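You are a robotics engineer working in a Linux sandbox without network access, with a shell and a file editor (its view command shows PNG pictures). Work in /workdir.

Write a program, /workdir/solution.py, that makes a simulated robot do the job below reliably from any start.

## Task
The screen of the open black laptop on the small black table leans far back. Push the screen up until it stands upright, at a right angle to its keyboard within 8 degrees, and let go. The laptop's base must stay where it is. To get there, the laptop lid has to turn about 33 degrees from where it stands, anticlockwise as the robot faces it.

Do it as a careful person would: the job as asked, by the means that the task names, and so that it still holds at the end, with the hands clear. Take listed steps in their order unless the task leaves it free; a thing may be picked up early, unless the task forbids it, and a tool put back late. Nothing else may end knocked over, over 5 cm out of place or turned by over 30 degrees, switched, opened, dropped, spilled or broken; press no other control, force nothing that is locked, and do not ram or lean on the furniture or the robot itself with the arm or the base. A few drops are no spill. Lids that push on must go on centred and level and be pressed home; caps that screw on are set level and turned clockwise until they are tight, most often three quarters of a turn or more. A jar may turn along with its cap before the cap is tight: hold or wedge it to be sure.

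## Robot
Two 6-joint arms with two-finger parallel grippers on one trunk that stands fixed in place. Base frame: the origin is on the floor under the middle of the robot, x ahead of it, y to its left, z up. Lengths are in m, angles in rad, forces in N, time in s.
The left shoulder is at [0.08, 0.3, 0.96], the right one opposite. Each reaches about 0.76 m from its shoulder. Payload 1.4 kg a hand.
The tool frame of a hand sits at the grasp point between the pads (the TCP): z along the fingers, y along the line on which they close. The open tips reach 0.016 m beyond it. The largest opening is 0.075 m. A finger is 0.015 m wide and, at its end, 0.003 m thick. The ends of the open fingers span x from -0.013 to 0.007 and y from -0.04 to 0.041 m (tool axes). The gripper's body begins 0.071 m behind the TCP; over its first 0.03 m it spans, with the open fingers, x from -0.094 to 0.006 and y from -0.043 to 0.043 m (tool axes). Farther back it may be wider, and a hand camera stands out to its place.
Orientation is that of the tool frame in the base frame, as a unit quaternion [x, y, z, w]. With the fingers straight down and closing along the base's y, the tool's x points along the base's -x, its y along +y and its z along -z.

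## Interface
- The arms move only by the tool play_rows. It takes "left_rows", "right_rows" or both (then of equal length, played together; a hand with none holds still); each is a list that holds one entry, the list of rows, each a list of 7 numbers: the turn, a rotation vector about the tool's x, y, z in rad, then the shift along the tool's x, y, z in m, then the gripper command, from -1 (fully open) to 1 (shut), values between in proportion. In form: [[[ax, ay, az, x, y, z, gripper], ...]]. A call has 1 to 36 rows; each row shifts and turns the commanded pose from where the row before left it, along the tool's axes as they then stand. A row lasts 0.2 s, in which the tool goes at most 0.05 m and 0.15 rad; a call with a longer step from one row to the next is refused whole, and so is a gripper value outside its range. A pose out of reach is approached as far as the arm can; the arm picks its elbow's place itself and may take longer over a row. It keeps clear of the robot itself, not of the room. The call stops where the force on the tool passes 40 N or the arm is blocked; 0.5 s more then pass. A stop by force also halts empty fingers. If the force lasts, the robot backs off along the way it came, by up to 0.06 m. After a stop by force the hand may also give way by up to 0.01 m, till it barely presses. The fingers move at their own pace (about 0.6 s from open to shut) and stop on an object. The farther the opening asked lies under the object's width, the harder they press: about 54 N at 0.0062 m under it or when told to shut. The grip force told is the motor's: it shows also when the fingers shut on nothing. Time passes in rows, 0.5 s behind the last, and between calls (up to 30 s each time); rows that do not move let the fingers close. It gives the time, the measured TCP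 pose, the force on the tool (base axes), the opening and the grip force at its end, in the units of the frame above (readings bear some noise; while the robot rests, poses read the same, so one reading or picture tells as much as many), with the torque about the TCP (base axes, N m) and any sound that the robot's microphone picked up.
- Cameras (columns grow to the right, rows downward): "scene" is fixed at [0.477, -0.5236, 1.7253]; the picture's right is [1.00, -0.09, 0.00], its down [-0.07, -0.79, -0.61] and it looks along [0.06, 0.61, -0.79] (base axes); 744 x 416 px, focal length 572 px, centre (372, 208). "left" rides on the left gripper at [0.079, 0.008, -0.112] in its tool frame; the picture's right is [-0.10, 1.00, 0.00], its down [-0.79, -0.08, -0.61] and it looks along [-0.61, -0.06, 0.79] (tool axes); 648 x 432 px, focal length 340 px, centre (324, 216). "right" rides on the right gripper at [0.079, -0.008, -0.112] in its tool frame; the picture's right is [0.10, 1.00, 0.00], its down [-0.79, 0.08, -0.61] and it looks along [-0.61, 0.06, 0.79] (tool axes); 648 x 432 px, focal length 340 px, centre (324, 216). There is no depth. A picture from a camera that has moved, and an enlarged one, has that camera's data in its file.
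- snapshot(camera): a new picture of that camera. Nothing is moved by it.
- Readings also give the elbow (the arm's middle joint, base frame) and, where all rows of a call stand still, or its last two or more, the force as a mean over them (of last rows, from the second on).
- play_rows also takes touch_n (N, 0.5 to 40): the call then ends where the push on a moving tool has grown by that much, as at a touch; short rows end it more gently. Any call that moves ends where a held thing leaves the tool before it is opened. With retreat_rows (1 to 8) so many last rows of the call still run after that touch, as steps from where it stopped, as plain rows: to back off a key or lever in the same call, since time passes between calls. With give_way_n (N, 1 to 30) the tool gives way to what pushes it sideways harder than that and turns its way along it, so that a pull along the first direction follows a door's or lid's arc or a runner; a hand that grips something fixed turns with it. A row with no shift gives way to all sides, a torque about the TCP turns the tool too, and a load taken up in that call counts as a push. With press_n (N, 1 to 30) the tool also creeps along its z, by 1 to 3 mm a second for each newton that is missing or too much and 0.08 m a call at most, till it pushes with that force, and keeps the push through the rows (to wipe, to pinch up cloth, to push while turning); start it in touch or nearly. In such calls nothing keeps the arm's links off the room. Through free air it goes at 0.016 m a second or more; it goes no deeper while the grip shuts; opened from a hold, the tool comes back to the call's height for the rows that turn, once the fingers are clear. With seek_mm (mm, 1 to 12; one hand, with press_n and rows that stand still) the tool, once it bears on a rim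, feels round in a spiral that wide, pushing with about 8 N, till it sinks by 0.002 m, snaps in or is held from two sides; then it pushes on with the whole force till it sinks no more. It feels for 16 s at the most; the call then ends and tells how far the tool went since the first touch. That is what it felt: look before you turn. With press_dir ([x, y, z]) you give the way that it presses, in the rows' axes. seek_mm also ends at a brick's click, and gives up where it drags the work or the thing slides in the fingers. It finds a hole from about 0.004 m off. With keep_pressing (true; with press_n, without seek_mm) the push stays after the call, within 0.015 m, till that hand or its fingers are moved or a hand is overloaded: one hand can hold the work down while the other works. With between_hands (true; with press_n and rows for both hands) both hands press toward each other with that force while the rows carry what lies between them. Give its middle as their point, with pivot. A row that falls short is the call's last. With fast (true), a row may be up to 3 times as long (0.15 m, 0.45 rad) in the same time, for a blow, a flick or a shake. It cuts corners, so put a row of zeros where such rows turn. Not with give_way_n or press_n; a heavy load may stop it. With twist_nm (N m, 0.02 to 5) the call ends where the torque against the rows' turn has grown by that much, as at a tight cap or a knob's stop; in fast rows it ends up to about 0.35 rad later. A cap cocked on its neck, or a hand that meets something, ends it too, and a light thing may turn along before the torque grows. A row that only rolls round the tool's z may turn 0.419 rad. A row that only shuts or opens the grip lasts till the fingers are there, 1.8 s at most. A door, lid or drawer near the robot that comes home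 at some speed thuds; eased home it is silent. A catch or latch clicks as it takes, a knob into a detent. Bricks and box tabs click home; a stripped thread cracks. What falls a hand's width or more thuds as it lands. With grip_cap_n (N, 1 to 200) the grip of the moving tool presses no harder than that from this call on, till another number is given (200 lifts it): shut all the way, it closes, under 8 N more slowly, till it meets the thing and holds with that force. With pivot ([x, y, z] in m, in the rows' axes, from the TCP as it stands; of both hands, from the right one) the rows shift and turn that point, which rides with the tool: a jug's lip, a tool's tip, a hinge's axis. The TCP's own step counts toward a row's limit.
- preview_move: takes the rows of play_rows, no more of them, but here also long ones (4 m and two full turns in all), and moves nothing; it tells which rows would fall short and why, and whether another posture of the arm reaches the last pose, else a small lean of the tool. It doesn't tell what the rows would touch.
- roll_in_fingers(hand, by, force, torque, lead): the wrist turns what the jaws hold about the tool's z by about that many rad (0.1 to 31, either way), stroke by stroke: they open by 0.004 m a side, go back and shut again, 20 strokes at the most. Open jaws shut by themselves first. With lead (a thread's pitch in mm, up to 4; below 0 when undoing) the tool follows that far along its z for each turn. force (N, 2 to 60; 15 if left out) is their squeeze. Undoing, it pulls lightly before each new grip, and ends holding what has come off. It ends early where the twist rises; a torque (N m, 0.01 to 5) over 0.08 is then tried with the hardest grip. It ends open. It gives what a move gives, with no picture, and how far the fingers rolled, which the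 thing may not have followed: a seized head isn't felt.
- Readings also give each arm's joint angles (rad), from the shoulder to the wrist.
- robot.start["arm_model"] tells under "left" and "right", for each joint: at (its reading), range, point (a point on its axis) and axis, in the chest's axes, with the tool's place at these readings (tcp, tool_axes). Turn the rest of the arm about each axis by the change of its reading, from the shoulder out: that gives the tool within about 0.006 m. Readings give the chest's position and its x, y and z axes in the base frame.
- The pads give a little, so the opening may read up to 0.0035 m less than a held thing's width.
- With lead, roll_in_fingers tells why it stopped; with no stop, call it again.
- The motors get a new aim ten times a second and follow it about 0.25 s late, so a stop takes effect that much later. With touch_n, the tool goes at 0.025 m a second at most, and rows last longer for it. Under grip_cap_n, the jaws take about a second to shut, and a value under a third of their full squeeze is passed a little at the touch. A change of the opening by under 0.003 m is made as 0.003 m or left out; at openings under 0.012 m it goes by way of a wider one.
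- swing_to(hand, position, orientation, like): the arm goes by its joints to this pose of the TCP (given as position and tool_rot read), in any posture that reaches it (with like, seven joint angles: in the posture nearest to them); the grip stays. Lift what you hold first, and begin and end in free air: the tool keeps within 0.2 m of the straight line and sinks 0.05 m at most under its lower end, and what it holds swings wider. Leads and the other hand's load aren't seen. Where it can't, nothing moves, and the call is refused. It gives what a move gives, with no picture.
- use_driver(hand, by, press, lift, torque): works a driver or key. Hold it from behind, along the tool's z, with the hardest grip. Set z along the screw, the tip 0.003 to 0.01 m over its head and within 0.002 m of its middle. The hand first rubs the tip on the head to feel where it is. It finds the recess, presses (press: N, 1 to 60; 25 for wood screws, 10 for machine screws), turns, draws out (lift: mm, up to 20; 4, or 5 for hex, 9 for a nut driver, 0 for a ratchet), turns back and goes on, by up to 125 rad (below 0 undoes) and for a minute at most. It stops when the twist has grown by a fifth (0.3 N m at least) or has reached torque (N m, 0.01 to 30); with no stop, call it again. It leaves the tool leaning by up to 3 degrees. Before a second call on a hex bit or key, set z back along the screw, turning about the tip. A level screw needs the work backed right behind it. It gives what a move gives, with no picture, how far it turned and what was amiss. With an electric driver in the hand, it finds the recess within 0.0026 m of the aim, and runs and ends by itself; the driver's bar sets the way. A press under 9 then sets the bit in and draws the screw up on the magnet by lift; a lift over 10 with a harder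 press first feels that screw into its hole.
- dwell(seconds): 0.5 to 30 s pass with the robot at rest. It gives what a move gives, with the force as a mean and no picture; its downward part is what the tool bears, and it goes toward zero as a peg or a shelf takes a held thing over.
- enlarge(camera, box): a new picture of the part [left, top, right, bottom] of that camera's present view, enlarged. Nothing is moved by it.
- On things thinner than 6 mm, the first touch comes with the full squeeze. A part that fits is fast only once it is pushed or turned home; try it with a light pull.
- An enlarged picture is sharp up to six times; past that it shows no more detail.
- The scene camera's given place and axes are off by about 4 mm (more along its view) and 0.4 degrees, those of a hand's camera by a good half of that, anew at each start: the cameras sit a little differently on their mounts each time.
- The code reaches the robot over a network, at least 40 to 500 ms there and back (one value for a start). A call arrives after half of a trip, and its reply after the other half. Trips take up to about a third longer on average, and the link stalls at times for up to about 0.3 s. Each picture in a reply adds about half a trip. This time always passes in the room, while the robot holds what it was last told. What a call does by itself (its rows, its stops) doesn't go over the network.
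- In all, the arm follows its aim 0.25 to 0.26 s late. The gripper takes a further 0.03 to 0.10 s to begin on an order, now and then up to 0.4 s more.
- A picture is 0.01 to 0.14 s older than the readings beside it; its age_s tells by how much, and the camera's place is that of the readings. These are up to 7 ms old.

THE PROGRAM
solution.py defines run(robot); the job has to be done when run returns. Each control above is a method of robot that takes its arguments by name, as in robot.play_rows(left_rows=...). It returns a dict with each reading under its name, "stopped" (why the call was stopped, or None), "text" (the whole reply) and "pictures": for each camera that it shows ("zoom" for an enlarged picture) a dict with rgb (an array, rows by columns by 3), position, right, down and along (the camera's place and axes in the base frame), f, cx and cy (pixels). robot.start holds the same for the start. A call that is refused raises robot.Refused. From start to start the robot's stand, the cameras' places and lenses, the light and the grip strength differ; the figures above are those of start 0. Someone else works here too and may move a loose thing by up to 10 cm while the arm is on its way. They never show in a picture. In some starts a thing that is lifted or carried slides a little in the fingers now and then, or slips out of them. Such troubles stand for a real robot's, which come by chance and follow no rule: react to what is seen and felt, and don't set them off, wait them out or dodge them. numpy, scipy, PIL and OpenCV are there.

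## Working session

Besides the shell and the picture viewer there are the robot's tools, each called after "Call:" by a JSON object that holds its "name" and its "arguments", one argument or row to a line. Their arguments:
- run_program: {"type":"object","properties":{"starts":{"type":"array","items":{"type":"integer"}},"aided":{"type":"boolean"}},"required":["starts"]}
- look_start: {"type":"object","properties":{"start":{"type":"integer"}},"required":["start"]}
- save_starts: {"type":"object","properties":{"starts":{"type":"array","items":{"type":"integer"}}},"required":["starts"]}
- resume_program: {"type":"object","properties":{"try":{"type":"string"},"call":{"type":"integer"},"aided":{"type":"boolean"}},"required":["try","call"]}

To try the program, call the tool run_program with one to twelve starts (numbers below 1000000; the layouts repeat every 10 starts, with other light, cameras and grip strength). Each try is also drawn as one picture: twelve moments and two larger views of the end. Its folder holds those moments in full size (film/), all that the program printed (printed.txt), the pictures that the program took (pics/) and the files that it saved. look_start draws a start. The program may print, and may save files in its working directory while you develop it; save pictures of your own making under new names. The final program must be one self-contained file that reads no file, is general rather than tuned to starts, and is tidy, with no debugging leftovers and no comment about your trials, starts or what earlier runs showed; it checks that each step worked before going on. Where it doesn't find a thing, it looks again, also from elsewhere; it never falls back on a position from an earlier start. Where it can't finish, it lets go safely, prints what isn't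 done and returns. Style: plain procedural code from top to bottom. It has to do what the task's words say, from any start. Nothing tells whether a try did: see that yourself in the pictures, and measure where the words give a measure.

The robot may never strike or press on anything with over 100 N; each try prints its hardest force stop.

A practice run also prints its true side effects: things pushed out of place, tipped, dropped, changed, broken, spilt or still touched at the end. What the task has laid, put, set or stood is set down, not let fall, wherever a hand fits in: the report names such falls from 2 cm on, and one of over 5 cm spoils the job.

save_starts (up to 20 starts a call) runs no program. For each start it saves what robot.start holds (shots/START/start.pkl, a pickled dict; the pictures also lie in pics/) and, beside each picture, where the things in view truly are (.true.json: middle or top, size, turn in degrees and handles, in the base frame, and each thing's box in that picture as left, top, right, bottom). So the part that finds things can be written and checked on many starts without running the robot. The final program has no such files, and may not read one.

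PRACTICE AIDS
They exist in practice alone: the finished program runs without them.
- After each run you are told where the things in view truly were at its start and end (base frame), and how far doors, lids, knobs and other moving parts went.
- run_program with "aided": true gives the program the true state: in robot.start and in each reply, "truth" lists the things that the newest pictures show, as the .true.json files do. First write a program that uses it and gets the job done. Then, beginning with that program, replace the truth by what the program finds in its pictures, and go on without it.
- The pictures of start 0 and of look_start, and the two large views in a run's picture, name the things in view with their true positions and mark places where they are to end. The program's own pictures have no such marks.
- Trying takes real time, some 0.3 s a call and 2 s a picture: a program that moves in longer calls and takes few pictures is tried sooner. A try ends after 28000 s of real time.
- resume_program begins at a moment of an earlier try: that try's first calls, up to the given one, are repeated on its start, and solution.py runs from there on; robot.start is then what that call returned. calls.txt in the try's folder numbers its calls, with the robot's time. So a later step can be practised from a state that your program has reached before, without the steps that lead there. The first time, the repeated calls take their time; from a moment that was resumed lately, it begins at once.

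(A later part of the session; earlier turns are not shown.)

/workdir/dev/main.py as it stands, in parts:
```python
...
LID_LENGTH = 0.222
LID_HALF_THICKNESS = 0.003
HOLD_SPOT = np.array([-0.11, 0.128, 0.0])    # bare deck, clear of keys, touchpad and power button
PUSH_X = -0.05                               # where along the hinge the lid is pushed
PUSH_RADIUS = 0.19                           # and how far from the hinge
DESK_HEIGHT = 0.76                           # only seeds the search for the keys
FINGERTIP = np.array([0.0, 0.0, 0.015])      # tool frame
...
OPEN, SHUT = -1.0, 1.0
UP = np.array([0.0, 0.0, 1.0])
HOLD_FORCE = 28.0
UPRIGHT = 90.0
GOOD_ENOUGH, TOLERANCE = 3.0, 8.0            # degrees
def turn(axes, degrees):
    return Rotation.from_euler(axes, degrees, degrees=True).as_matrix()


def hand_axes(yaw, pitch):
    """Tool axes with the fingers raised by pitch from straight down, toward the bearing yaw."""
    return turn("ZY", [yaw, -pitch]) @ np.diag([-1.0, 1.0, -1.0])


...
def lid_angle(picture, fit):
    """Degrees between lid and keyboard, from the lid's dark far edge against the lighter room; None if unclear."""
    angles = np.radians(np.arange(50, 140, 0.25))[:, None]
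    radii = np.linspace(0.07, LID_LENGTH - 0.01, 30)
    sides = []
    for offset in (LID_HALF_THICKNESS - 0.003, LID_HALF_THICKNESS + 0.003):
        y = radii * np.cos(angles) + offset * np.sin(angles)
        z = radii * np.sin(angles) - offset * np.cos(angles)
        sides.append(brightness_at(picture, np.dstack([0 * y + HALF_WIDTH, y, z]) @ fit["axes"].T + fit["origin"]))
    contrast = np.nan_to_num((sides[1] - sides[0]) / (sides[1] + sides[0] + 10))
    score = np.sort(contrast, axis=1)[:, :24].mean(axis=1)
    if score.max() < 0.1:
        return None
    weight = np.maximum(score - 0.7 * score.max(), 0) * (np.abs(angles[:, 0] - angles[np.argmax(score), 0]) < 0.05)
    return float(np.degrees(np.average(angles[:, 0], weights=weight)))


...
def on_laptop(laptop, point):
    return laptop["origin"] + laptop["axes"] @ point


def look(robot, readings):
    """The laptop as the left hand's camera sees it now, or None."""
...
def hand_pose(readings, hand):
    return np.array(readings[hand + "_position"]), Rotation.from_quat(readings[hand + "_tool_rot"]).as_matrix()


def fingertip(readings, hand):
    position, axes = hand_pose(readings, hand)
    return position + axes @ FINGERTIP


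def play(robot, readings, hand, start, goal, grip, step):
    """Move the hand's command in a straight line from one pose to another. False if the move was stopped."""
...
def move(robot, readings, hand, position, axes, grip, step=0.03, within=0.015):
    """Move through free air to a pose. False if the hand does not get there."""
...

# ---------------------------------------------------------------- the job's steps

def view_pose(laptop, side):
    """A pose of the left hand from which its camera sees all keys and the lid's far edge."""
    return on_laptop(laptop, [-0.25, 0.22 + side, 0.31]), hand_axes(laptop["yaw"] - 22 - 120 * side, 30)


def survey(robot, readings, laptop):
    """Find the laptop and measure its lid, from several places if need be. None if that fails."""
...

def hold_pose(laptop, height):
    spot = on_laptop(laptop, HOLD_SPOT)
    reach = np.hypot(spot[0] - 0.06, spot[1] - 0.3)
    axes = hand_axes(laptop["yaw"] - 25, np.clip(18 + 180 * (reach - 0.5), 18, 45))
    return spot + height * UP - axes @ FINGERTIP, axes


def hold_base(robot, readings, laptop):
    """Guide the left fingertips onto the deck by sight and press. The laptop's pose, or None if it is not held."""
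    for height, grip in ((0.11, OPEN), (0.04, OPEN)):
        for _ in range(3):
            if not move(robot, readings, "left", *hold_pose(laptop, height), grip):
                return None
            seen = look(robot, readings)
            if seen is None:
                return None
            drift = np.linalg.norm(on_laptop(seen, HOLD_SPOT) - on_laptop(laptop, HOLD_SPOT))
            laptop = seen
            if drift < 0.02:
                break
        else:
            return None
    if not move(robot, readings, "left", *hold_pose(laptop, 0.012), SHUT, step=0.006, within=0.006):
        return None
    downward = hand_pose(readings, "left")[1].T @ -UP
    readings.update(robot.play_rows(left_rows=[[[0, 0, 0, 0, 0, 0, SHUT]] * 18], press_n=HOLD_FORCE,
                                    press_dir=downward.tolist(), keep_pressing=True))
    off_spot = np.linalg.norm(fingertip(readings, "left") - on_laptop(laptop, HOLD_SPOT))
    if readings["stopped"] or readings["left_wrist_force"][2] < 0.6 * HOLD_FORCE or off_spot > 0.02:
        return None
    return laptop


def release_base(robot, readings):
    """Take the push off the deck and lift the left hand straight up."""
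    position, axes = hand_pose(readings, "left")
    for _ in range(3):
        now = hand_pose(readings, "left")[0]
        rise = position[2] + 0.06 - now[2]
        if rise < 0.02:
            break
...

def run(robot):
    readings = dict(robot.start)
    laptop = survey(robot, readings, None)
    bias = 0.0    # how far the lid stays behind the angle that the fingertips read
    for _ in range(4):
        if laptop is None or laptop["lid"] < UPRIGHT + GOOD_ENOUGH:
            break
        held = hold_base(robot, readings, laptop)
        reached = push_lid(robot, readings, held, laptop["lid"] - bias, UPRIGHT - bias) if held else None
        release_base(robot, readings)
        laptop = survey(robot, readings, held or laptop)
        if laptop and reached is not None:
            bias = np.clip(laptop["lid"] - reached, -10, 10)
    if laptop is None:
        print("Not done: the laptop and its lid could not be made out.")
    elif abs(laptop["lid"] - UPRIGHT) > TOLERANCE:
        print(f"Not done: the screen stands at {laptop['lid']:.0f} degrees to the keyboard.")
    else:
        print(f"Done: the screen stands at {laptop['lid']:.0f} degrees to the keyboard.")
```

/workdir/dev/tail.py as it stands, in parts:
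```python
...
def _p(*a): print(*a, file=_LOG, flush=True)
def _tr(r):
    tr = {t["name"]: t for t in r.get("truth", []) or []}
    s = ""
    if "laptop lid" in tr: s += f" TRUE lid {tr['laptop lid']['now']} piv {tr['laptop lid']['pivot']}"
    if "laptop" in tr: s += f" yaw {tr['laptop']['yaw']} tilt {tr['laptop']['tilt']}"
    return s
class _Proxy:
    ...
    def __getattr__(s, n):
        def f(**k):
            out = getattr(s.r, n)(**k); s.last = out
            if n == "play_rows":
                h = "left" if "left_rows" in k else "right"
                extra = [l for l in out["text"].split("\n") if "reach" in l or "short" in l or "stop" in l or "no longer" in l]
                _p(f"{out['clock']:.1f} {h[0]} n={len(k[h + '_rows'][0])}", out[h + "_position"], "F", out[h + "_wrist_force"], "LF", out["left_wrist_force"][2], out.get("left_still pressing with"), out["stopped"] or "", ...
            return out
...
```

```bash
cd /workdir; python3 - <<'EOF'
s=open('dev/main.py').read()
def rep(a,b):
    global s
    assert s.count(a)==1,(a,s.count(a))
    s=s.replace(a,b)
def between(a,b,new):
    global s
    i=s.index(a); j=s.index(b,i); s=s[:i]+new+s[j:]
rep("LID_HALF_THICKNESS = 0.003\n","LID_THICKNESS = 0.006\n")
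rep("for offset in (LID_HALF_THICKNESS - 0.003, LID_HALF_THICKNESS + 0.003):","for offset in (-0.003, 0.003):")
rep("PUSH_X = -0.05 ","PUSH_X = -0.08 ")
rep("PUSH_RADIUS = 0.19  ","PUSH_RADIUS = 0.195 ")
rep("HOLD_FORCE = 28.0\n","JOINT_STIFFNESS = (80, 80, 80, 80, 10, 10, 10)    # N m / rad, shoulder to wrist\nHOLD_FORCE = 30.0\nMOST_PUSH = 36.0\n")
between("# ---------------------------------------------------------------- the job's steps","def view_pose",'''def lean_into(robot, readings, hand, pose, force):
    """The command that makes the soft joints, with the hand at the given pose, push with that force at the fingertips."""
    model = robot.start["arm_model"][hand]
    tip = fingertip(readings, hand)
    rotation, shift, joints = np.eye(3), np.array(readings["chest position"]), []
    for axis, point, at, angle, stiffness in zip(model["axis"], model["point"], model["at"],
                                                 readings[hand + "_joint angles"], JOINT_STIFFNESS):
        axis, point = rotation @ axis, rotation @ point + shift
        joints.append((axis * (np.cross(axis, tip - point) @ force) / stiffness, point))
        step = Rotation.from_rotvec(axis * (angle - at)).as_matrix()
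        rotation, shift = step @ rotation, step @ (shift - point) + point
    position, axes = pose
    for rotvec, point in reversed(joints):
        step = Rotation.from_rotvec(rotvec).as_matrix()
        position, axes = step @ (position - point) + point, step @ axes
    return position, axes


# ---------------------------------------------------------------- the job's steps

''')
between("def hold_pose","def run(",'''def hold_pose(laptop, height):
    """The left hand with its fingertips that high over the hold spot, leaning away from the lid."""
    spot = on_laptop(laptop, HOLD_SPOT)
    reach = np.hypot(spot[0] - 0.06, spot[1] - 0.3)
    axes = laptop["axes"] @ turn("x", -15) @ hand_axes(-5, np.clip(18 + 180 * (reach - 0.5), 18, 45))
    return spot + height * UP - axes @ FINGERTIP, axes


def reach_for_base(robot, readings, laptop):
    """Guide the left fingertips by sight to just over the hold spot. The laptop's pose, or None."""
    for height in (0.11, 0.04):
        for _ in range(3):
            if not move(robot, readings, "left", *hold_pose(laptop, height), OPEN):
                return None
            seen = look(robot, readings)
            if seen is None:
                return None
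            drift = np.linalg.norm(on_laptop(seen, HOLD_SPOT) - on_laptop(laptop, HOLD_SPOT))
            laptop = seen
            if drift < 0.02:
                break
        else:
            return None
    if not move(robot, readings, "left", *hold_pose(laptop, 0.008), SHUT, step=0.006, within=0.005):
        return None
    return laptop


def press_base(robot, readings, laptop):
    """Press the left fingertips on the deck. The command that keeps them there, and whether the hold is good."""
    command = hand_pose(readings, "left")
    pose, force = hold_pose(laptop, -0.002), 6.0
    for _ in range(4):
        target = lean_into(robot, readings, "left", pose, -force * UP)
        moved = play(robot, readings, "left", command, target, SHUT, 0.005)
        command = target
        if not moved or np.linalg.norm(fingertip(readings, "left") - on_laptop(laptop, HOLD_SPOT)) > 0.018:
            return command, False
        missing = HOLD_FORCE - readings["left_wrist_force"][2]
        if missing < 2.5:
            return command, True
        force += missing
    return command, False


def push_point(laptop, angle):
    """Where the fingertips touch the lid's back when it stands at that angle."""
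    return on_laptop(laptop, turn("x", angle) @ [PUSH_X, PUSH_RADIUS, LID_THICKNESS])


def pushed_to(laptop, readings):
    """The lid angle that goes with the right fingertips' present place."""
    _, y, z = laptop["axes"].T @ (fingertip(readings, "right") - laptop["origin"])
    return np.degrees(np.arctan2(z, y) - LID_THICKNESS / np.hypot(y, z))


def behind_lid(laptop, angle, gap, yaw=55):
    axes = laptop["axes"] @ hand_axes(yaw, 85)
    return push_point(laptop, angle) - gap * laptop["axes"][:, 1] - axes @ FINGERTIP, axes


def push_lid(robot, readings, laptop, start, goal):
    """Push the lid from behind until the fingertips read the goal angle, and draw back. The angle they reached."""
    position, axes = behind_lid(laptop, start, 0.09, 30)
    if not (move(robot, readings, "right", position - 0.03 * laptop["axes"][:, 0], axes, SHUT)
            and move(robot, readings, "right", *behind_lid(laptop, start, 0.03), SHUT)):
        return None
    command = hand_pose(readings, "right")
    held_at = fingertip(readings, "left")
    angle, force = pushed_to(laptop, readings), 0.0
    for _ in range(30):
        aim = angle - np.clip(0.7 * (angle - goal), 1.0, 5.0)
        # Pushing a little toward the hinge as well keeps the base from tipping.
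        way = laptop["axes"] @ turn("x", aim) @ [0.0, -0.3, -1.0]
        pose = behind_lid(laptop, aim, 0.0)
        target = lean_into(robot, readings, "right", pose, force * way)
        moved = play(robot, readings, "right", command, target, SHUT, 0.006)
        command = target
        angle = pushed_to(laptop, readings)
        normal = laptop["axes"] @ turn("x", aim) @ -UP
        give = (lean_into(robot, readings, "right", pose, way)[0] - pose[0]) @ normal
        force = max(force + np.radians(angle - aim) * PUSH_RADIUS / give, 0.0)
        _p("        force", round(force, 1), "give", round(give * 1000, 2), "aim", round(aim, 1))
        if not moved or angle < goal + 0.7 or force > MOST_PUSH or np.linalg.norm(fingertip(readings, "left") - held_at) > 0.008:
            break
    play(robot, readings, "right", command, behind_lid(laptop, angle, 0.04), SHUT, 0.015)
    position, axes = behind_lid(laptop, angle, 0.13, 40)
    move(robot, readings, "right", position - 0.03 * laptop["axes"][:, 0], axes, SHUT)
    return angle


''')
between("        held = hold_base(","        if laptop and reached",'''        near, reached = reach_for_base(robot, readings, laptop), None
        if near:
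            command, held = press_base(robot, readings, near)
            if held:
                reached = push_lid(robot, readings, near, laptop["lid"] - bias, UPRIGHT - bias)
            play(robot, readings, "left", command, hold_pose(near, 0.01), SHUT, 0.012)
            move(robot, readings, "left", *hold_pose(near, 0.08), SHUT)
        laptop = survey(robot, readings, near or laptop)
''')
open('dev/main.py','w').write(s)
t=open('dev/tail.py').read()
t=t.replace('''"LF", out["left_wrist_force"][2], out.get("left_still pressing with"),''','''"LF", out["left_wrist_force"][2],''').replace('extra or ""','[e[-90:] for e in extra] or ""')
t=t.replace('''f" TRUE lid {tr['laptop lid']['now']} piv {tr['laptop lid']['pivot']}"''','''f" T {tr['laptop lid']['now']} {tr['laptop lid']['pivot']}"''').replace('''f" yaw {tr['laptop']['yaw']} tilt {tr['laptop']['tilt']}"''','''f" {tr['laptop']['yaw'] % 360 - 180:.0f} {tr['laptop']['tilt']}"''')
open('dev/tail.py','w').write(t)
EOF
cat dev/main.py dev/tail.py > solution.py; python3 -m py_compile solution.py
```

```text
(no output)
```

Call:
{"name": "run_program", "arguments": {
  "starts": [14,0],
  "aided": true
}}

```text
start 14: the program ran to its end; ended at 49 s after 31 calls; force stops 0; side effects: none; picture: runs/006_start14/film.png
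truly, at the start (base frame, m): laptop lid middle [0.53, -0.067, 0.853], turned to 123.9 degrees (shut 0.0, open 125.0); laptop middle [0.53, 0.105, 0.753], turned 180.0 degrees
truly, at the end (base frame, m): laptop lid middle [0.53, -0.006, 0.873], turned to 89.9 degrees (shut 0.0, open 125.0); laptop middle [0.53, 0.105, 0.753], turned 180.0 degrees
truly, parts that move: laptop lid turns from 0 (shut) to 125 (open) degrees: 123.9 at the start, 89.9 to 124 on the way, 89.9 at the end
Done: the screen stands at 90 degrees to the keyboard.

start 0: the program ran to its end; ended at 94 s after 50 calls; force stops 0; side effects: none; picture: runs/006_start0/film.png
truly, at the start (base frame, m): laptop lid middle [0.63, -0.116, 0.853], turned to 123.5 degrees (shut 0.0, open 125.0); laptop power button middle [0.464, -0.022, 0.754], slid to -0.0 (shut 0.0, open 0.002); laptop middle [0.63, 0.056, 0.753], turned -180.0 degrees
truly, at the end (base frame, m): laptop lid middle [0.63, -0.058, 0.872], turned to 91.0 degrees (shut 0.0, open 125.0); laptop power button middle [0.464, -0.022, 0.754], slid to -0.0 (shut 0.0, open 0.002); laptop middle [0.63, 0.056, 0.753], turned 180.0 degrees
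truly, parts that move: laptop lid turns from 0 (shut) to 125 (open) degrees: 123.5 at the start, 91 to 123.8 on the way, 91 at the end; laptop power button slides from 0 (shut) to 2 (open) mm: -0 at the start, -0 to -0 on the way, -0 at the end
Done: the screen stands at 91 degrees to the keyboard.
```

```bash
cd /workdir; cat > dev/show.py <<'EOF'
import sys,re
for d in sys.argv[1:]:
    s=open(d+'/log.txt').read()
    s=re.sub(r'\n\s+(angle|force)',r' |\1',s); s=re.sub(r' +',' ',s); s=s.replace(', ',',').replace('0.','.').replace(' Ltip',' L')
    print(d); print(s)
EOF
python3 dev/show.py runs/006_start14;  python3 dev/show.py runs/006_start0 | head -28
```

```text
runs/006_start14
2.0 l n=7 [.3342,.2198,1.0574] F [1.1,-.7,-2.2] LF -2.2 T 123.9 [.53,-.004,.763] 0 0
LOOK ([.5302,-.0061,.759],-1.0,44,123.9) T 123.9 [.53,-.004,.763] 0 0
5.1 l n=8 [.416,.1302,.8907] F [-3.2,.5,.7] LF .7 T 123.9 [.53,-.004,.763] 0 0
LOOK ([.5285,-.0058,.7599],-.8,44,None) T 123.9 [.53,-.004,.763] 0 0
7.2 l n=3 [.4175,.127,.8134] F [.9,.0,3.0] LF 3.0 T 123.9 [.53,-.004,.763] 0 0
LOOK ([.5268,-.0051,.7608],-.9,43,None) T 123.9 [.53,-.004,.763] 0 0
9.8 l n=6 [.4135,.1272,.7823] F [-1.8,.4,4.5] LF 4.5 T 123.9 [.53,-.004,.763] 0 0
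11.9 l n=7 [.4075,.1309,.7731] F [-.5,1.3,1.9] LF 1.9 T 123.9 [.53,-.004,.763] 0 0
15.7 l n=16 [.4013,.1346,.7667] F [-3.6,1.2,28.0] LF 28.0 T 123.9 [.53,-.004,.763] 0 0
18.9 r n=13 [.403,-.2156,.9226] F [2.8,-1.0,-1.3] LF 28.4 T 123.9 [.53,-.004,.763] 0 0
2.3 r n=4 [.4316,-.1598,.9215] F [-3.8,-1.0,1.1] LF 26.6 T 123.9 [.53,-.004,.763] 0 0 |angle 13.4 r .215 x -.084 L [-.124,.134,-.008]
21.9 r n=5 [.4367,-.1338,.9156] F [-2.1,-.8,2.3] LF 27.5 T 124.0 [.53,-.004,.763] 0 0 |angle 125.7 r .193 x -.08 L [-.124,.134,-.008] |force .2 give 4.04 aim 125.4
23.3 r n=3 [.4362,-.1227,.9157] F [-3.5,-1.3,-2.2] LF 28.8 T 124.0 [.53,-.004,.763] 0 0 |angle 123.0 r .187 x -.08 L [-.124,.134,-.008] |force 2.2 give 3.91 aim 12.7
24.6 r n=3 [.4356,-.1214,.9161] F [-.8,-8.9,-3.9] LF 28.3 T 123.9 [.53,-.004,.763] 0 0 |angle 122.6 r .186 x -.081 L [-.124,.134,-.008] |force 6.4 give 3.81 aim 118.0
26.0 r n=4 [.4343,-.1198,.9167] F [-2.2,-11.3,-7.4] LF 28.2 T 123.9 [.53,-.004,.763] 0 0 |angle 122.1 r .186 x -.082 L [-.124,.134,-.008] |force 1.4 give 3.8 aim 117.6
27.4 r n=4 [.4338,-.1166,.9185] F [-.8,-14.6,-5.3] LF 28.9 T 123.3 [.53,-.004,.763] 0 0 |angle 121.0 r .186 x -.083 L [-.124,.134,-.008] |force 13.9 give 3.78 aim 117.1
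28.8 r n=3 [.4334,-.107,.925] F [-.9,-13.1,-4.7] LF 27.7 T 12.5 [.53,-.004,.763] 0 0 |angle 117.4 r .186 x -.083 L [-.124,.134,-.008] |force 15.1 give 3.7 aim 116.0
3.0 r n=3 [.4293,-.0972,.9224] F [1.6,-16.0,-6.4] LF 27.2 T 118.5 [.53,-.004,.763] 0 0 |angle 115.0 r .179 x -.088 L [-.124,.134,-.008] |force 17.7 give 3.57 aim 112.4
31.2 r n=3 [.4232,-.087,.9178] F [-.2,-16.9,-5.3] LF 28.1 T 116.5 [.53,-.004,.763] 0 0 |angle 112.6 r .17 x -.094 L [-.124,.134,-.008] |force 2.2 give 3.46 aim 11.0
32.5 r n=3 [.4167,-.0774,.9117] F [-1.5,-2.4,-6.6] LF 28.1 T 114.7 [.53,-.004,.764] 0 0 |angle 11.3 r .16 x -.101 L [-.124,.134,-.008] |force 23.0 give 3.32 aim 107.6
33.7 r n=3 [.4123,-.0692,.9084] F [-.5,-2.1,-11.3] LF 28.0 T 112.3 [.53,-.005,.763] 0 0 |angle 108.0 r .154 x -.106 L [-.124,.134,-.008] |force 25.8 give 3.21 aim 105.3
34.9 r n=3 [.4122,-.0572,.9125] F [-2.0,-2.8,-5.3] LF 29.0 T 107.4 [.53,-.005,.763] 0 0 |angle 103.2 r .154 x -.106 L [-.124,.134,-.008] |force 26.1 give 3.07 aim 103.0
36.3 r n=4 [.4116,-.0425,.9164] F [-.2,-21.7,-3.2] LF 28.3 T 101.3 [.53,-.004,.763] 0 0 |angle 97.6 r .155 x -.107 L [-.124,.134,-.008] |force 25.3 give 2.84 aim 98.2
37.7 r n=4 [.4114,-.0241,.9192] F [-2.3,-21.0,.7] LF 27.4 T 93.9 [.53,-.004,.763] 0 0 |angle 9.8 r .156 x -.108 L [-.124,.134,-.008] |force 23.0 give 2.65 aim 92.6
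38.7 r n=2 [.4117,-.0153,.9192] F [-8.6,-21.9,5.1] LF 27.6 T 9.1 [.53,-.004,.763] 0 0 |angle 87.5 r .156 x -.108 L [-.124,.134,-.008] |force 19.9 give 2.56 aim 89.8
41.0 r n=8 [.4373,-.0492,.9521] F [1.5,.2,1.4] LF 28.4 T 89.9 [.53,-.004,.763] 0 0
42.4 r n=4 [.4037,-.1417,.9537] F [4.4,2.6,-2.6] LF 27.4 T 89.9 [.53,-.004,.763] 0 0
45.0 l n=10 [.4078,.1299,.7744] F [-.3,.3,-3.0] LF -3.0 T 89.9 [.53,-.004,.763] 0 0
46.3 l n=3 [.4153,.1298,.8537] F [4.9,-1.1,-1.8] LF -1.8 T 89.9 [.53,-.004,.763] 0 0
48.9 l n=10 [.2799,.2157,1.0713] F [-.3,.3,-3.5] LF -3.5 T 89.9 [.53,-.004,.763] 0 0
LOOK ([.5307,-.0048,.7608],-1.2,44,9.0) T 89.9 [.53,-.004,.763] 0 0

runs/006_start0
2.1 l n=7 [.3324,.2211,1.0552] F [1.8,1.5,-1.0] LF -1.0 T 123.5 [.63,-.054,.763] 0 0
LOOK ([.6245,-.0682,.7636],-2.5,44,123.8) T 123.5 [.63,-.054,.763] 0 0
5.6 l n=10 [.5136,.0696,.8974] F [-9.8,4.2,-1.5] LF -1.5 T 123.5 [.63,-.054,.763] 0 0
LOOK ([.628,-.0618,.7646],-2.4,44,None) T 123.5 [.63,-.054,.763] 0 0
7.6 l n=3 [.5197,.0686,.8211] F [-.3,-.7,1.2] LF 1.2 T 123.5 [.63,-.054,.763] 0 0
LOOK ([.6279,-.0594,.764],-2.2,44,None) T 123.5 [.63,-.054,.763] 0 0
1.5 l n=7 [.5178,.0759,.7865] F [-.2,-.2,2.0] LF 2.0 T 123.5 [.63,-.054,.763] 0 0
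13.1 l n=10 [.512,.0792,.7764] F [-.4,-1.3,1.3] LF 1.3 T 123.5 [.63,-.054,.763] 0 0
18.3 l n=23 [.5041,.0817,.7659] F [-2.0,.2,26.0] LF 26.0 T 123.5 [.63,-.054,.763] 0 0
21.6 l n=13 [.5141,.0778,.7832] F [-.2,.5,.2] LF .2 T 123.6 [.63,-.054,.763] 0 0
22.9 l n=3 [.5173,.08,.8464] F [4.4,-1.8,-1.9] LF -1.9 T 123.6 [.63,-.054,.763] 0 0
25.5 l n=10 [.386,.1666,1.0754] F [-.4,1.4,-2.1] LF -2.1 T 123.6 [.63,-.054,.763] 0 0
LOOK ([.6282,-.0617,.7649],-2.5,44,124.1) T 123.6 [.63,-.054,.763] 0 0
28.8 l n=9 [.5169,.0791,.8961] F [-9.3,3.4,-.9] LF -.9 T 123.6 [.63,-.054,.763] 0 0
LOOK ([.629,-.0585,.764],-2.2,44,None) T 123.6 [.63,-.054,.763] 0 0
31.0 l n=3 [.5242,.0732,.8229] F [.3,.5,1.8] LF 1.8 T 123.6 [.63,-.054,.763] 0 0
LOOK ([.6281,-.0592,.7641],-2.2,44,None) T 123.6 [.63,-.054,.763] 0 0
33.9 l n=7 [.5169,.0763,.7858] F [-.8,-1.1,1.7] LF 1.7 T 123.6 [.63,-.054,.763] 0 0
36.3 l n=9 [.5124,.0797,.7763] F [-1.9,1.3,9.6] LF 9.6 T 123.6 [.63,-.054,.763] 0 0
41.5 l n=23 [.5047,.0822,.7662] F [-.2,.0,28.1] LF 28.1 T 123.6 [.63,-.054,.763] 0 0
45.0 l n=14 [.5143,.078,.7818] F [-6.1,2.0,1.3] LF 1.3 T 123.7 [.63,-.054,.763] 0 0
46.2 l n=3 [.5175,.0806,.8457] F [-3.6,1.2,-3.0] LF -3.0 T 123.7 [.63,-.054,.763] 0 0
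48.8 l n=10 [.3849,.1683,1.0765] F [-3.7,1.4,-5.7] LF -5.7 T 123.7 [.63,-.054,.763] 0 0
LOOK ([.6286,-.0627,.7652],-2.4,44,124.0) T 123.7 [.63,-.054,.763] 0 0
52.1 l n=9 [.5182,.0764,.8977] F [-1.3,4.0,-1.4] LF -1.4 T 123.7 [.63,-.054,.763] 0 0
LOOK ([.6288,-.0584,.7641],-2.2,44,None) T 123.7 [.63,-.054,.763] 0 0
54.2 l n=3 [.5227,.0724,.8221] F [.5,-.9,2.0] LF 2.0 T 123.7 [.63,-.054,.763] 0 0
```

View /workdir/runs/006_start14/film.png

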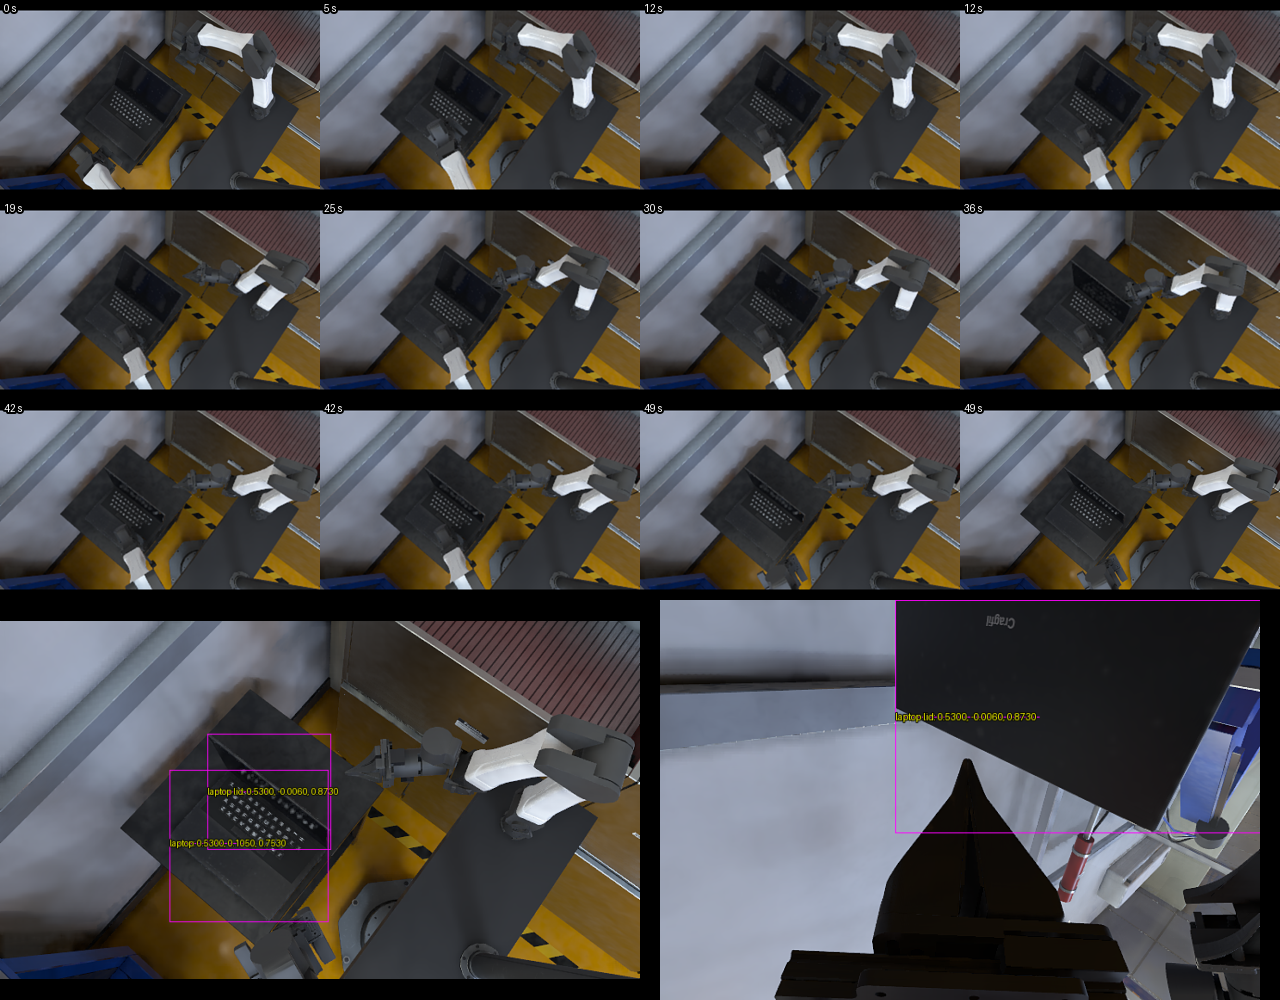

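```bash
cd /workdir; cat > dev/edit.py <<'EOF'
class Ed:
    def __init__(s,f='/workdir/dev/main.py'): s.f=f; s.s=open(f).read()
    def rep(s,a,b):
        assert s.s.count(a)==1,(a,s.s.count(a)); s.s=s.s.replace(a,b)
    def between(s,a,b,new):
        i=s.s.index(a); j=s.s.index(b,i); s.s=s.s[:i]+new+s.s[j:]
    def save(s):
        open(s.f,'w').write(s.s)
        src=open('/workdir/dev/main.py').read()+open('/workdir/dev/tail.py').read()
        compile(src,'solution.py','exec'); open('/workdir/solution.py','w').write(src)
EOF
sed -i "s/.replace('0.','.')//" dev/show.py
cat > dev/summ.py <<'EOF'
import sys,re,numpy as np
for d in sys.argv[1:]:
    s=open(d+'/log.txt').read()
    f=[float(x) for x in re.findall(r'force ([-\d.]+)',s)]
    r=[(float(a),float(b),float(c)) for a,b,c in re.findall(r'angle ([-\d.]+) r ([-\d.]+) x ([-\d.]+)',s)]
    Fy=[np.linalg.norm(eval(x)) for x in re.findall(r' r n=\d+ \[.*?\] F (\[.*?\])',s)]
    T=[(float(a),*eval(b),float(c),float(e)) for a,b,c,e in re.findall(r' T ([\d.]+) (\[.*?\]) (-?\d+) (\d+)',s)]
    L=re.findall(r'LOOK (.*?\))',s); L=[eval(l) for l in L]
    out=f"{d[5:]} looks {len(L)} none {s.count('LOOK None')} minkeys {min(l[2] for l in L)} fmax {max(f,default=0)} Fread {max(Fy,default=0):.0f} rmin {min((x[1] for x in r),default=0)} last {r[-1] if r else None} lid {[l[3] for l in L if l[3]]} guard {s.count('out of reach')} stop {len(re.findall('stopped|blocked|force on',s))}"
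    if T:
        T=np.array(T); out+=f" | T {T[0,0]}->{T[-1,0]} move {np.abs(T[:,1:4]-T[0,1:4]).max(0)*1000} yaw {np.abs(T[:,4]).max()} tilt {T[:,5].max()} err {np.round(1000*(np.array(L[2][0])-T[0,1:4]))}"
    print(out)
EOF
python3 - <<'EOF'
import sys; sys.path.insert(0,'dev')
from edit import Ed
e=Ed()
e.rep("np.array([-0.11, 0.128, 0.0])","np.array([-0.124, 0.10, 0.0])")
e.rep('turn("x", -15) @ hand_axes(-5, np.clip(18 + 180 * (reach - 0.5), 18, 45))','turn("x", -17) @ hand_axes(-5, np.clip(15 + 180 * (reach - 0.49), 15, 45))')
e.rep("HOLD_SPOT)) > 0.018:","HOLD_SPOT)) > 0.03:")
e.rep("[0.0, -0.3, -1.0]","[0.0, -0.2, -1.0]")
e.save()
EOF
```

```text
(no output)
```

Call:
{"name": "run_program", "arguments": {
  "starts": [1,2,3,4,5,6,7,8,9,10,12,13],
  "aided": true
}}

```text
start 1: the program ran to its end; ended at 47 s after 29 calls; force stops 0; side effects: none; picture: runs/007_start1/film.png
truly, at the start (base frame, m): laptop lid middle [0.53, -0.065, 0.854], turned to 123.1 degrees (shut 0.0, open 125.0); laptop middle [0.53, 0.106, 0.753], turned -180.0 degrees
truly, at the end (base frame, m): laptop lid middle [0.53, -0.007, 0.872], turned to 90.8 degrees (shut 0.0, open 125.0); laptop middle [0.53, 0.106, 0.753], turned -180.0 degrees
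truly, parts that move: laptop lid turns from 0 (shut) to 125 (open) degrees: 123.1 at the start, 90.8 to 123.2 on the way, 90.8 at the end; laptop power button slides from 0 (shut) to 2 (open) mm: -0 at the start, -0 to -0 on the way, -0 at the end
Done: the screen stands at 91 degrees to the keyboard.

start 2: the program ran to its end; ended at 56 s after 30 calls; force stops 0; side effects: none; picture: runs/007_start2/film.png
truly, at the start (base frame, m): laptop lid middle [0.58, -0.067, 0.853], turned to 123.9 degrees (shut 0.0, open 125.0); laptop middle [0.58, 0.105, 0.753], turned -180.0 degrees
truly, at the end (base frame, m): laptop lid middle [0.58, -0.011, 0.872], turned to 92.5 degrees (shut 0.0, open 125.0); laptop power button middle [0.414, 0.028, 0.754], slid to -0.0 (shut 0.0, open 0.002); laptop middle [0.58, 0.105, 0.753], turned -180.0 degrees
truly, parts that move: laptop lid turns from 0 (shut) to 125 (open) degrees: 123.9 at the start, 92.5 to 124 on the way, 92.5 at the end; laptop power button slides from 0 (shut) to 2 (open) mm: -0 at the start, -0 to -0 on the way, -0 at the end
Done: the screen stands at 93 degrees to the keyboard.

start 3: the program ran to its end; ended at 97 s after 43 calls; force stops 0; side effects: none; picture: runs/007_start3/film.png
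truly, at the start (base frame, m): laptop lid middle [0.63, -0.118, 0.852], turned to 124.1 degrees (shut 0.0, open 125.0); laptop power button middle [0.464, -0.022, 0.754], slid to -0.0 (shut 0.0, open 0.002); laptop middle [0.63, 0.055, 0.753], turned 180.0 degrees
truly, at the end (base frame, m): laptop lid middle [0.63, -0.061, 0.872], turned to 92.2 degrees (shut 0.0, open 125.0); laptop middle [0.63, 0.055, 0.753], turned 180.0 degrees
truly, parts that move: laptop lid turns from 0 (shut) to 125 (open) degrees: 124.1 at the start, 92.2 to 124.3 on the way, 92.2 at the end; laptop power button slides from 0 (shut) to 2 (open) mm: -0 at the start, -0 to -0 on the way, -0 at the end
Done: the screen stands at 93 degrees to the keyboard.

start 4: the program ran to its end; ended at 45 s after 30 calls; force stops 0; side effects: none; picture: runs/007_start4/film.png
truly, at the start (base frame, m): laptop lid middle [0.53, -0.066, 0.854], turned to 123.0 degrees (shut 0.0, open 125.0); laptop middle [0.53, 0.105, 0.753], turned 180.0 degrees
truly, at the end (base frame, m): laptop lid middle [0.53, -0.006, 0.873], turned to 89.9 degrees (shut 0.0, open 125.0); laptop power button middle [0.364, 0.028, 0.754], slid to -0.0 (shut 0.0, open 0.002); laptop middle [0.53, 0.105, 0.753], turned 180.0 degrees
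truly, parts that move: laptop lid turns from 0 (shut) to 125 (open) degrees: 123 at the start, 89.9 to 123.1 on the way, 89.9 at the end; laptop power button slides from 0 (shut) to 2 (open) mm: -0 at the start, -0 to -0 on the way, -0 at the end
Done: the screen stands at 90 degrees to the keyboard.

start 5: the program ran to its end; ended at 106 s after 54 calls; force stops 0; side effects: none; picture: runs/007_start5/film.png
truly, at the start (base frame, m): laptop lid middle [0.58, -0.067, 0.853], turned to 123.9 degrees (shut 0.0, open 125.0); laptop middle [0.58, 0.105, 0.753], turned -180.0 degrees; laptop power button middle [0.414, 0.028, 0.754], slid to -0.0 (shut 0.0, open 0.002)
truly, at the end (base frame, m): laptop lid middle [0.58, -0.006, 0.873], turned to 90.0 degrees (shut 0.0, open 125.0); laptop power button middle [0.414, 0.028, 0.754], slid to -0.0 (shut 0.0, open 0.002); laptop middle [0.58, 0.105, 0.753], turned 180.0 degrees
truly, parts that move: laptop lid turns from 0 (shut) to 125 (open) degrees: 123.9 at the start, 90 to 124 on the way, 90 at the end; laptop power button slides from 0 (shut) to 2 (open) mm: -0 at the start, -0 to -0 on the way, -0 at the end
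Done: the screen stands at 90 degrees to the keyboard.

start 6: the program ran to its end; ended at 133 s after 65 calls; force stops 0; side effects: none; picture: runs/007_start6/film.png
truly, at the start (base frame, m): laptop lid middle [0.63, -0.118, 0.852], turned to 124.8 degrees (shut 0.0, open 125.0); laptop power button middle [0.464, -0.022, 0.754], slid to -0.0 (shut 0.0, open 0.002); laptop middle [0.63, 0.055, 0.753], turned -180.0 degrees
truly, at the end (base frame, m): laptop lid middle [0.63, -0.056, 0.873], turned to 89.9 degrees (shut 0.0, open 125.0); laptop power button middle [0.464, -0.022, 0.754], slid to -0.0 (shut 0.0, open 0.002); laptop middle [0.63, 0.055, 0.753], turned -180.0 degrees
truly, parts that move: laptop lid turns from 0 (shut) to 125 (open) degrees: 124.8 at the start, 89.9 to 125 on the way, 89.9 at the end; laptop power button slides from 0 (shut) to 2 (open) mm: -0 at the start, -0 to -0 on the way, -0 at the end
Done: the screen stands at 90 degrees to the keyboard.

start 7: the program ran to its end; ended at 88 s after 56 calls; force stops 0; side effects: none; picture: runs/007_start7/film.png
truly, at the start (base frame, m): laptop lid middle [0.53, -0.067, 0.853], turned to 124.1 degrees (shut 0.0, open 125.0); laptop middle [0.53, 0.105, 0.753], turned -180.0 degrees
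truly, at the end (base frame, m): laptop lid middle [0.53, -0.004, 0.873], turned to 88.7 degrees (shut 0.0, open 125.0); laptop power button middle [0.364, 0.028, 0.754], slid to -0.0 (shut 0.0, open 0.002); laptop middle [0.53, 0.105, 0.753], turned 180.0 degrees
truly, parts that move: laptop lid turns from 0 (shut) to 125 (open) degrees: 124.1 at the start, 88.7 to 124.2 on the way, 88.7 at the end; laptop power button slides from 0 (shut) to 2 (open) mm: -0 at the start, -0 to -0 on the way, -0 at the end
Done: the screen stands at 89 degrees to the keyboard.

start 8: the program ran to its end; ended at 98 s after 54 calls; force stops 0; side effects: none; picture: runs/007_start8/film.png
truly, at the start (base frame, m): laptop lid middle [0.58, -0.066, 0.853], turned to 123.2 degrees (shut 0.0, open 125.0); laptop middle [0.58, 0.106, 0.753], turned -180.0 degrees; laptop power button middle [0.414, 0.028, 0.754], slid to -0.0 (shut 0.0, open 0.002)
truly, at the end (base frame, m): laptop lid middle [0.58, -0.006, 0.872], turned to 90.2 degrees (shut 0.0, open 125.0); laptop power button middle [0.414, 0.028, 0.754], slid to -0.0 (shut 0.0, open 0.002); laptop middle [0.58, 0.106, 0.753], turned -180.0 degrees
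truly, parts that move: laptop lid turns from 0 (shut) to 125 (open) degrees: 123.2 at the start, 90.2 to 123.3 on the way, 90.2 at the end; laptop power button slides from 0 (shut) to 2 (open) mm: -0 at the start, -0 to -0 on the way, -0 at the end
Done: the screen stands at 90 degrees to the keyboard.

start 9: the program ran to its end; ended at 53 s after 30 calls; force stops 0; side effects: none; picture: runs/007_start9/film.png
truly, at the start (base frame, m): laptop lid middle [0.53, -0.066, 0.853], turned to 123.5 degrees (shut 0.0, open 125.0); laptop middle [0.53, 0.106, 0.753], turned 180.0 degrees
truly, at the end (base frame, m): laptop lid middle [0.53, -0.009, 0.872], turned to 91.4 degrees (shut 0.0, open 125.0); laptop power button middle [0.364, 0.028, 0.754], slid to -0.0 (shut 0.0, open 0.002); laptop middle [0.53, 0.106, 0.753], turned 180.0 degrees
truly, parts that move: laptop lid turns from 0 (shut) to 125 (open) degrees: 123.5 at the start, 91.4 to 123.6 on the way, 91.4 at the end; laptop power button slides from 0 (shut) to 2 (open) mm: -0 at the start, -0 to -0 on the way, -0 at the end
Done: the screen stands at 91 degrees to the keyboard.

start 10: the program ran to its end; ended at 100 s after 55 calls; force stops 0; side effects: none; picture: runs/007_start10/film.png
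truly, at the start (base frame, m): laptop lid middle [0.63, -0.117, 0.853], turned to 123.9 degrees (shut 0.0, open 125.0); laptop power button middle [0.464, -0.022, 0.754], slid to -0.0 (shut 0.0, open 0.002); laptop middle [0.63, 0.055, 0.753], turned -180.0 degrees
truly, at the end (base frame, m): laptop lid middle [0.63, -0.059, 0.872], turned to 91.3 degrees (shut 0.0, open 125.0); laptop power button middle [0.464, -0.022, 0.754], slid to -0.0 (shut 0.0, open 0.002); laptop middle [0.63, 0.055, 0.753], turned 180.0 degrees
truly, parts that move: laptop lid turns from 0 (shut) to 125 (open) degrees: 123.9 at the start, 91.3 to 124.1 on the way, 91.3 at the end; laptop power button slides from 0 (shut) to 2 (open) mm: -0 at the start, -0 to -0 on the way, -0 at the end
Done: the screen stands at 92 degrees to the keyboard.

start 12: the program ran to its end; ended at 49 s after 30 calls; force stops 0; side effects: none; picture: runs/007_start12/film.png
truly, at the start (base frame, m): laptop lid middle [0.58, -0.066, 0.854], turned to 123.0 degrees (shut 0.0, open 125.0); laptop middle [0.58, 0.105, 0.753], turned -180.0 degrees
truly, at the end (base frame, m): laptop lid middle [0.58, -0.008, 0.872], turned to 90.6 degrees (shut 0.0, open 125.0); laptop power button middle [0.414, 0.028, 0.754], slid to -0.0 (shut 0.0, open 0.002); laptop middle [0.58, 0.105, 0.753], turned -180.0 degrees
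truly, parts that move: laptop lid turns from 0 (shut) to 125 (open) degrees: 123 at the start, 90.6 to 123.1 on the way, 90.6 at the end; laptop power button slides from 0 (shut) to 2 (open) mm: -0 at the start, -0 to -0 on the way, -0 at the end
Done: the screen stands at 91 degrees to the keyboard.

start 13: the program ran to its end; ended at 58 s after 28 calls; force stops 0; side effects: none; picture: runs/007_start13/film.png
truly, at the start (base frame, m): laptop lid middle [0.63, -0.116, 0.853], turned to 123.7 degrees (shut 0.0, open 125.0); laptop power button middle [0.464, -0.022, 0.754], slid to -0.0 (shut 0.0, open 0.002); laptop middle [0.63, 0.056, 0.753], turned -180.0 degrees
truly, at the end (base frame, m): laptop lid middle [0.63, -0.059, 0.872], turned to 91.4 degrees (shut 0.0, open 125.0); laptop middle [0.63, 0.056, 0.753], turned -180.0 degrees
truly, parts that move: laptop lid turns from 0 (shut) to 125 (open) degrees: 123.7 at the start, 91.4 to 123.9 on the way, 91.4 at the end; laptop power button slides from 0 (shut) to 2 (open) mm: -0 at the start, -0 to -0 on the way, -0 at the end
Done: the screen stands at 92 degrees to the keyboard.
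```

```bash
cd /workdir; python3 dev/summ.py runs/007_*; python3 dev/show.py runs/007_start6 | head -18 | cut -c1-200; python3 dev/show.py runs/007_start3 | head -12| cut -c1-200
```

```text
007_start1 looks 4 none 0 minkeys 44 fmax 12.9 Fread 13 rmin 0.173 last (88.8, 0.175, -0.099) lid [123.1, 122.8, 90.7] guard 0 stop 0 | T 123.1->90.8 move [0. 0. 0.] yaw 0.0 tilt 0.0 err [-3. -6. -5.]
007_start10 looks 10 none 0 minkeys 44 fmax 14.0 Fread 15 rmin 0.174 last (88.4, 0.175, -0.097) lid [123.8, 123.4, 124.1, 124.1, 91.5] guard 0 stop 6 | T 123.9->91.3 move [0. 0. 0.] yaw 0.0 tilt 0.0 err [-2. -7.  2.]
007_start12 looks 4 none 0 minkeys 44 fmax 13.2 Fread 15 rmin 0.168 last (89.2, 0.169, -0.096) lid [123.3, 122.8, 90.7] guard 0 stop 0 | T 123.0->90.6 move [0. 0. 0.] yaw 0.0 tilt 0.0 err [1. 5. 4.]
007_start13 looks 4 none 0 minkeys 44 fmax 11.6 Fread 13 rmin 0.17 last (89.4, 0.171, -0.097) lid [124.0, 123.4, 91.7] guard 0 stop 0 | T 123.7->91.4 move [0. 0. 0.] yaw 0.0 tilt 0.0 err [ 4. -6. -5.]
007_start2 looks 4 none 0 minkeys 44 fmax 15.1 Fread 16 rmin 0.164 last (90.4, 0.166, -0.099) lid [124.3, 92.7] guard 0 stop 0 | T 123.9->92.5 move [0. 0. 0.] yaw 0.0 tilt 0.0 err [ 5.  4. -2.]
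007_start3 looks 7 none 0 minkeys 44 fmax 20.7 Fread 21 rmin 0.156 last (88.0, 0.158, -0.102) lid [124.6, 124.1, 124.8, 92.7] guard 0 stop 3 | T 124.1->92.2 move [0. 0. 0.] yaw 0.0 tilt 0.0 err [  4. -10.  -6.]
007_start4 looks 4 none 0 minkeys 44 fmax 15.8 Fread 16 rmin 0.165 last (88.3, 0.167, -0.1) lid [122.9, 122.7, 89.8] guard 0 stop 0 | T 123.0->89.9 move [0. 0. 0.] yaw 0.0 tilt 0.0 err [ 6.  0. -3.]
007_start5 looks 7 none 0 minkeys 44 fmax 15.1 Fread 16 rmin 0.165 last (84.3, 0.196, -0.08) lid [124.1, 95.3, 95.2, 90.0] guard 0 stop 0 | T 123.9->90.0 move [0. 0. 0.] yaw 0.0 tilt 0.0 err [  4. -12.   5.]
007_start6 looks 10 none 0 minkeys 44 fmax 8.1 Fread 12 rmin 0.175 last (85.9, 0.195, -0.081) lid [125.7, 124.8, 93.5, 93.0, 93.6, 93.1, 90.3] guard 0 stop 3 | T 124.8->89.9 move [0. 0. 0.] yaw 0.0 tilt 0.0 err [  2. -12.  11.]
007_start7 looks 7 none 0 minkeys 44 fmax 21.6 Fread 20 rmin 0.151 last (84.9, 0.192, -0.078) lid [124.8, 93.8, 93.8, 88.9] guard 0 stop 0 | T 124.1->88.7 move [0. 0. 0.] yaw 0.0 tilt 0.0 err [ 3. -5.  2.]
007_start8 looks 7 none 0 minkeys 44 fmax 13.1 Fread 13 rmin 0.172 last (87.1, 0.193, -0.078) lid [123.3, 93.1, 93.2, 90.2] guard 0 stop 0 | T 123.2->90.2 move [0. 0. 0.] yaw 0.0 tilt 0.0 err [ 8. -1.  2.]
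007_start9 looks 4 none 0 minkeys 44 fmax 14.3 Fread 15 rmin 0.172 last (89.9, 0.172, -0.092) lid [123.4, 91.4] guard 0 stop 0 | T 123.5->91.4 move [0. 0. 0.] yaw 0.0 tilt 0.0 err [ 7. -2. -3.]
runs/007_start6
2.1 l n=7 [0.3322,0.2211,1.0568] F [0.3,1.7,-4.1] LF -4.1 T 124.8 [0.63,-0.054,0.763] 0 0
LOOK ([0.6329,-0.0672,0.7728],-1.3,44,125.7) T 124.8 [0.63,-0.054,0.763] 0 0
6.4 l n=10 [0.5014,0.0421,0.9033] F [-9.8,4.3,-1.4] LF -1.4 T 124.8 [0.63,-0.054,0.763] 0 0
LOOK ([0.6331,-0.0652,0.7741],-1.0,44,124.8) T 124.8 [0.63,-0.054,0.763] 0 0
9.1 l n=3 [0.5099,0.0356,0.8323] F [-3.7,3.1,0.7] LF 0.7 T 124.8 [0.63,-0.054,0.763] 0 0
LOOK ([0.632,-0.0656,0.7744],-1.0,44,None) T 124.8 [0.63,-0.054,0.763] 0 0
12.6 l n=7 [0.5039,0.0394,0.7966] F [1.1,-0.6,1.6] LF 1.6 T 124.8 [0.63,-0.054,0.763] 0 0
15.5 l n=10 [0.4982,0.0432,0.7845] F [-1.6,0.8,8.8] LF 8.8 T 124.8 [0.63,-0.054,0.763] 0 0
21.4 l n=25 [0.4912,0.0457,0.7721] F [1.0,-0.8,26.2] LF 26.2 T 124.9 [0.63,-0.054,0.763] 0 0
22.9 l n=3 [0.4908,0.0461,0.7701] F [-3.3,-0.1,29.9] LF 29.9 T 124.9 [0.63,-0.054,0.763] 0 0
26.8 r n=13 [0.5086,-0.2771,0.9354] F [-0.1,1.0,3.7] LF 5.3 T 125.0 [0.63,-0.054,0.763] 0 0
28.5 r n=4 [0.5375,-0.2308,0.9286] F [-5.8,0.1,1.4] LF 3.6 T 125.0 [0.63,-0.054,0.763] 0 0 |angle 133.7 r 0.218 x -0.083 L [-0.13,0.099,-0.002]
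30.3 r n=5 [0.5395,-0.2011,0.9241] F [-3.5,0.1,-1.3] LF 4.6 T 125.0 [0.63,-0.054,0.763] 0 0 |angle 128.3 r 0.194 x -0.082 L [-0.13,0.099,-0.002] |force 0.0 give 4.87 aim 128.7
32.0 r n=4 [0.5411,-0.19,0.9232] F [2.8,-1.3,-3.6] LF 3.9 T 125.0 [0.63,-0.054,0.763] 0 0 |angle 125.8 r 0.186 x -0.08 L [-0.13,0.099,-0.002] |force 1.8 give 4.79 aim 123.3
33.5 r n=3 [0.5414,-0.1876,0.9225] F [4.0,-4.4,-4.3] LF 4.7 T 125.0 [0.63,-0.054,0.763] 0 0 |angle 125.4 r 0.184 x -0.08 L [-0.13,0.099,-0.002] |force 5.1 give 4.78 aim 120.8
35.0 r n=3 [0.5389,-0.1826,0.9194] F [2.1,-6.0,-5.9] LF 4.4 T 124.6 [0.63,-0.054,0.763] 0 0 |angle 124.7 r 0.178 x -0.082 L [-0.13,0.099,-0.002] |force 8.1 give 4.78 aim 120.4
36.5 r n=3 [0.5342,-0.1678,0.9278] F [2.5,-7.2,-6.4] LF 4.8 T 119.7 [0.63,-0.054,0.763] 0 0 |angle 119.1 r 0.177 x -0.088 L [-0.13,0.099,-0.002] |force 7.7 give 4.62 aim 119.7
runs/007_start3
2.2 l n=7 [0.3297,0.2214,1.0572] F [-0.9,1.9,-4.0] LF -4.0 T 124.1 [0.63,-0.054,0.763] 0 0
LOOK ([0.6332,-0.06,0.759],-1.6,44,124.6) T 124.1 [0.63,-0.054,0.763] 0 0
7.1 l n=11 [0.5058,0.0501,0.8886] F [-8.6,4.7,-0.4] LF -0.4 T 124.1 [0.63,-0.054,0.763] 0 0
LOOK ([0.6343,-0.0627,0.7578],-1.8,44,124.1) T 124.1 [0.63,-0.054,0.763] 0 0
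10.1 l n=3 [0.515,0.0426,0.8142] F [-1.5,1.9,3.0] LF 3.0 T 124.1 [0.63,-0.054,0.763] 0 0
LOOK ([0.6338,-0.064,0.7575],-1.7,44,None) T 124.1 [0.63,-0.054,0.763] 0 0
14.2 l n=7 [0.5065,0.0433,0.7806] F [2.1,0.9,2.7] LF 2.7 T 124.1 [0.63,-0.054,0.763] 0 0
17.3 l n=10 [0.5019,0.0462,0.7717] F [-3.0,2.0,10.6] LF 10.6 T 124.2 [0.63,-0.054,0.763] 0 0
22.9 l n=23 [0.4933,0.0491,0.7621] F [-4.6,3.2,27.5] LF 27.5 T 124.2 [0.63,-0.054,0.763] 0 0
24.6 l n=2 [0.5027,0.0442,0.7715] F [2.4,-0.6,1.7] LF 1.7 stopped in row 2 (left hand): the arm was blocked (hand on something outside); the commanded pose is now the measured one ['stops so far: 1','
28.6 l n=15 [0.5521,0.0191,0.9018] F [-0.5,-0.2,-2.5] LF -2.5 ['stops so far: 1'] T 124.2 [0.63,-0.054,0.763] 0 0
```

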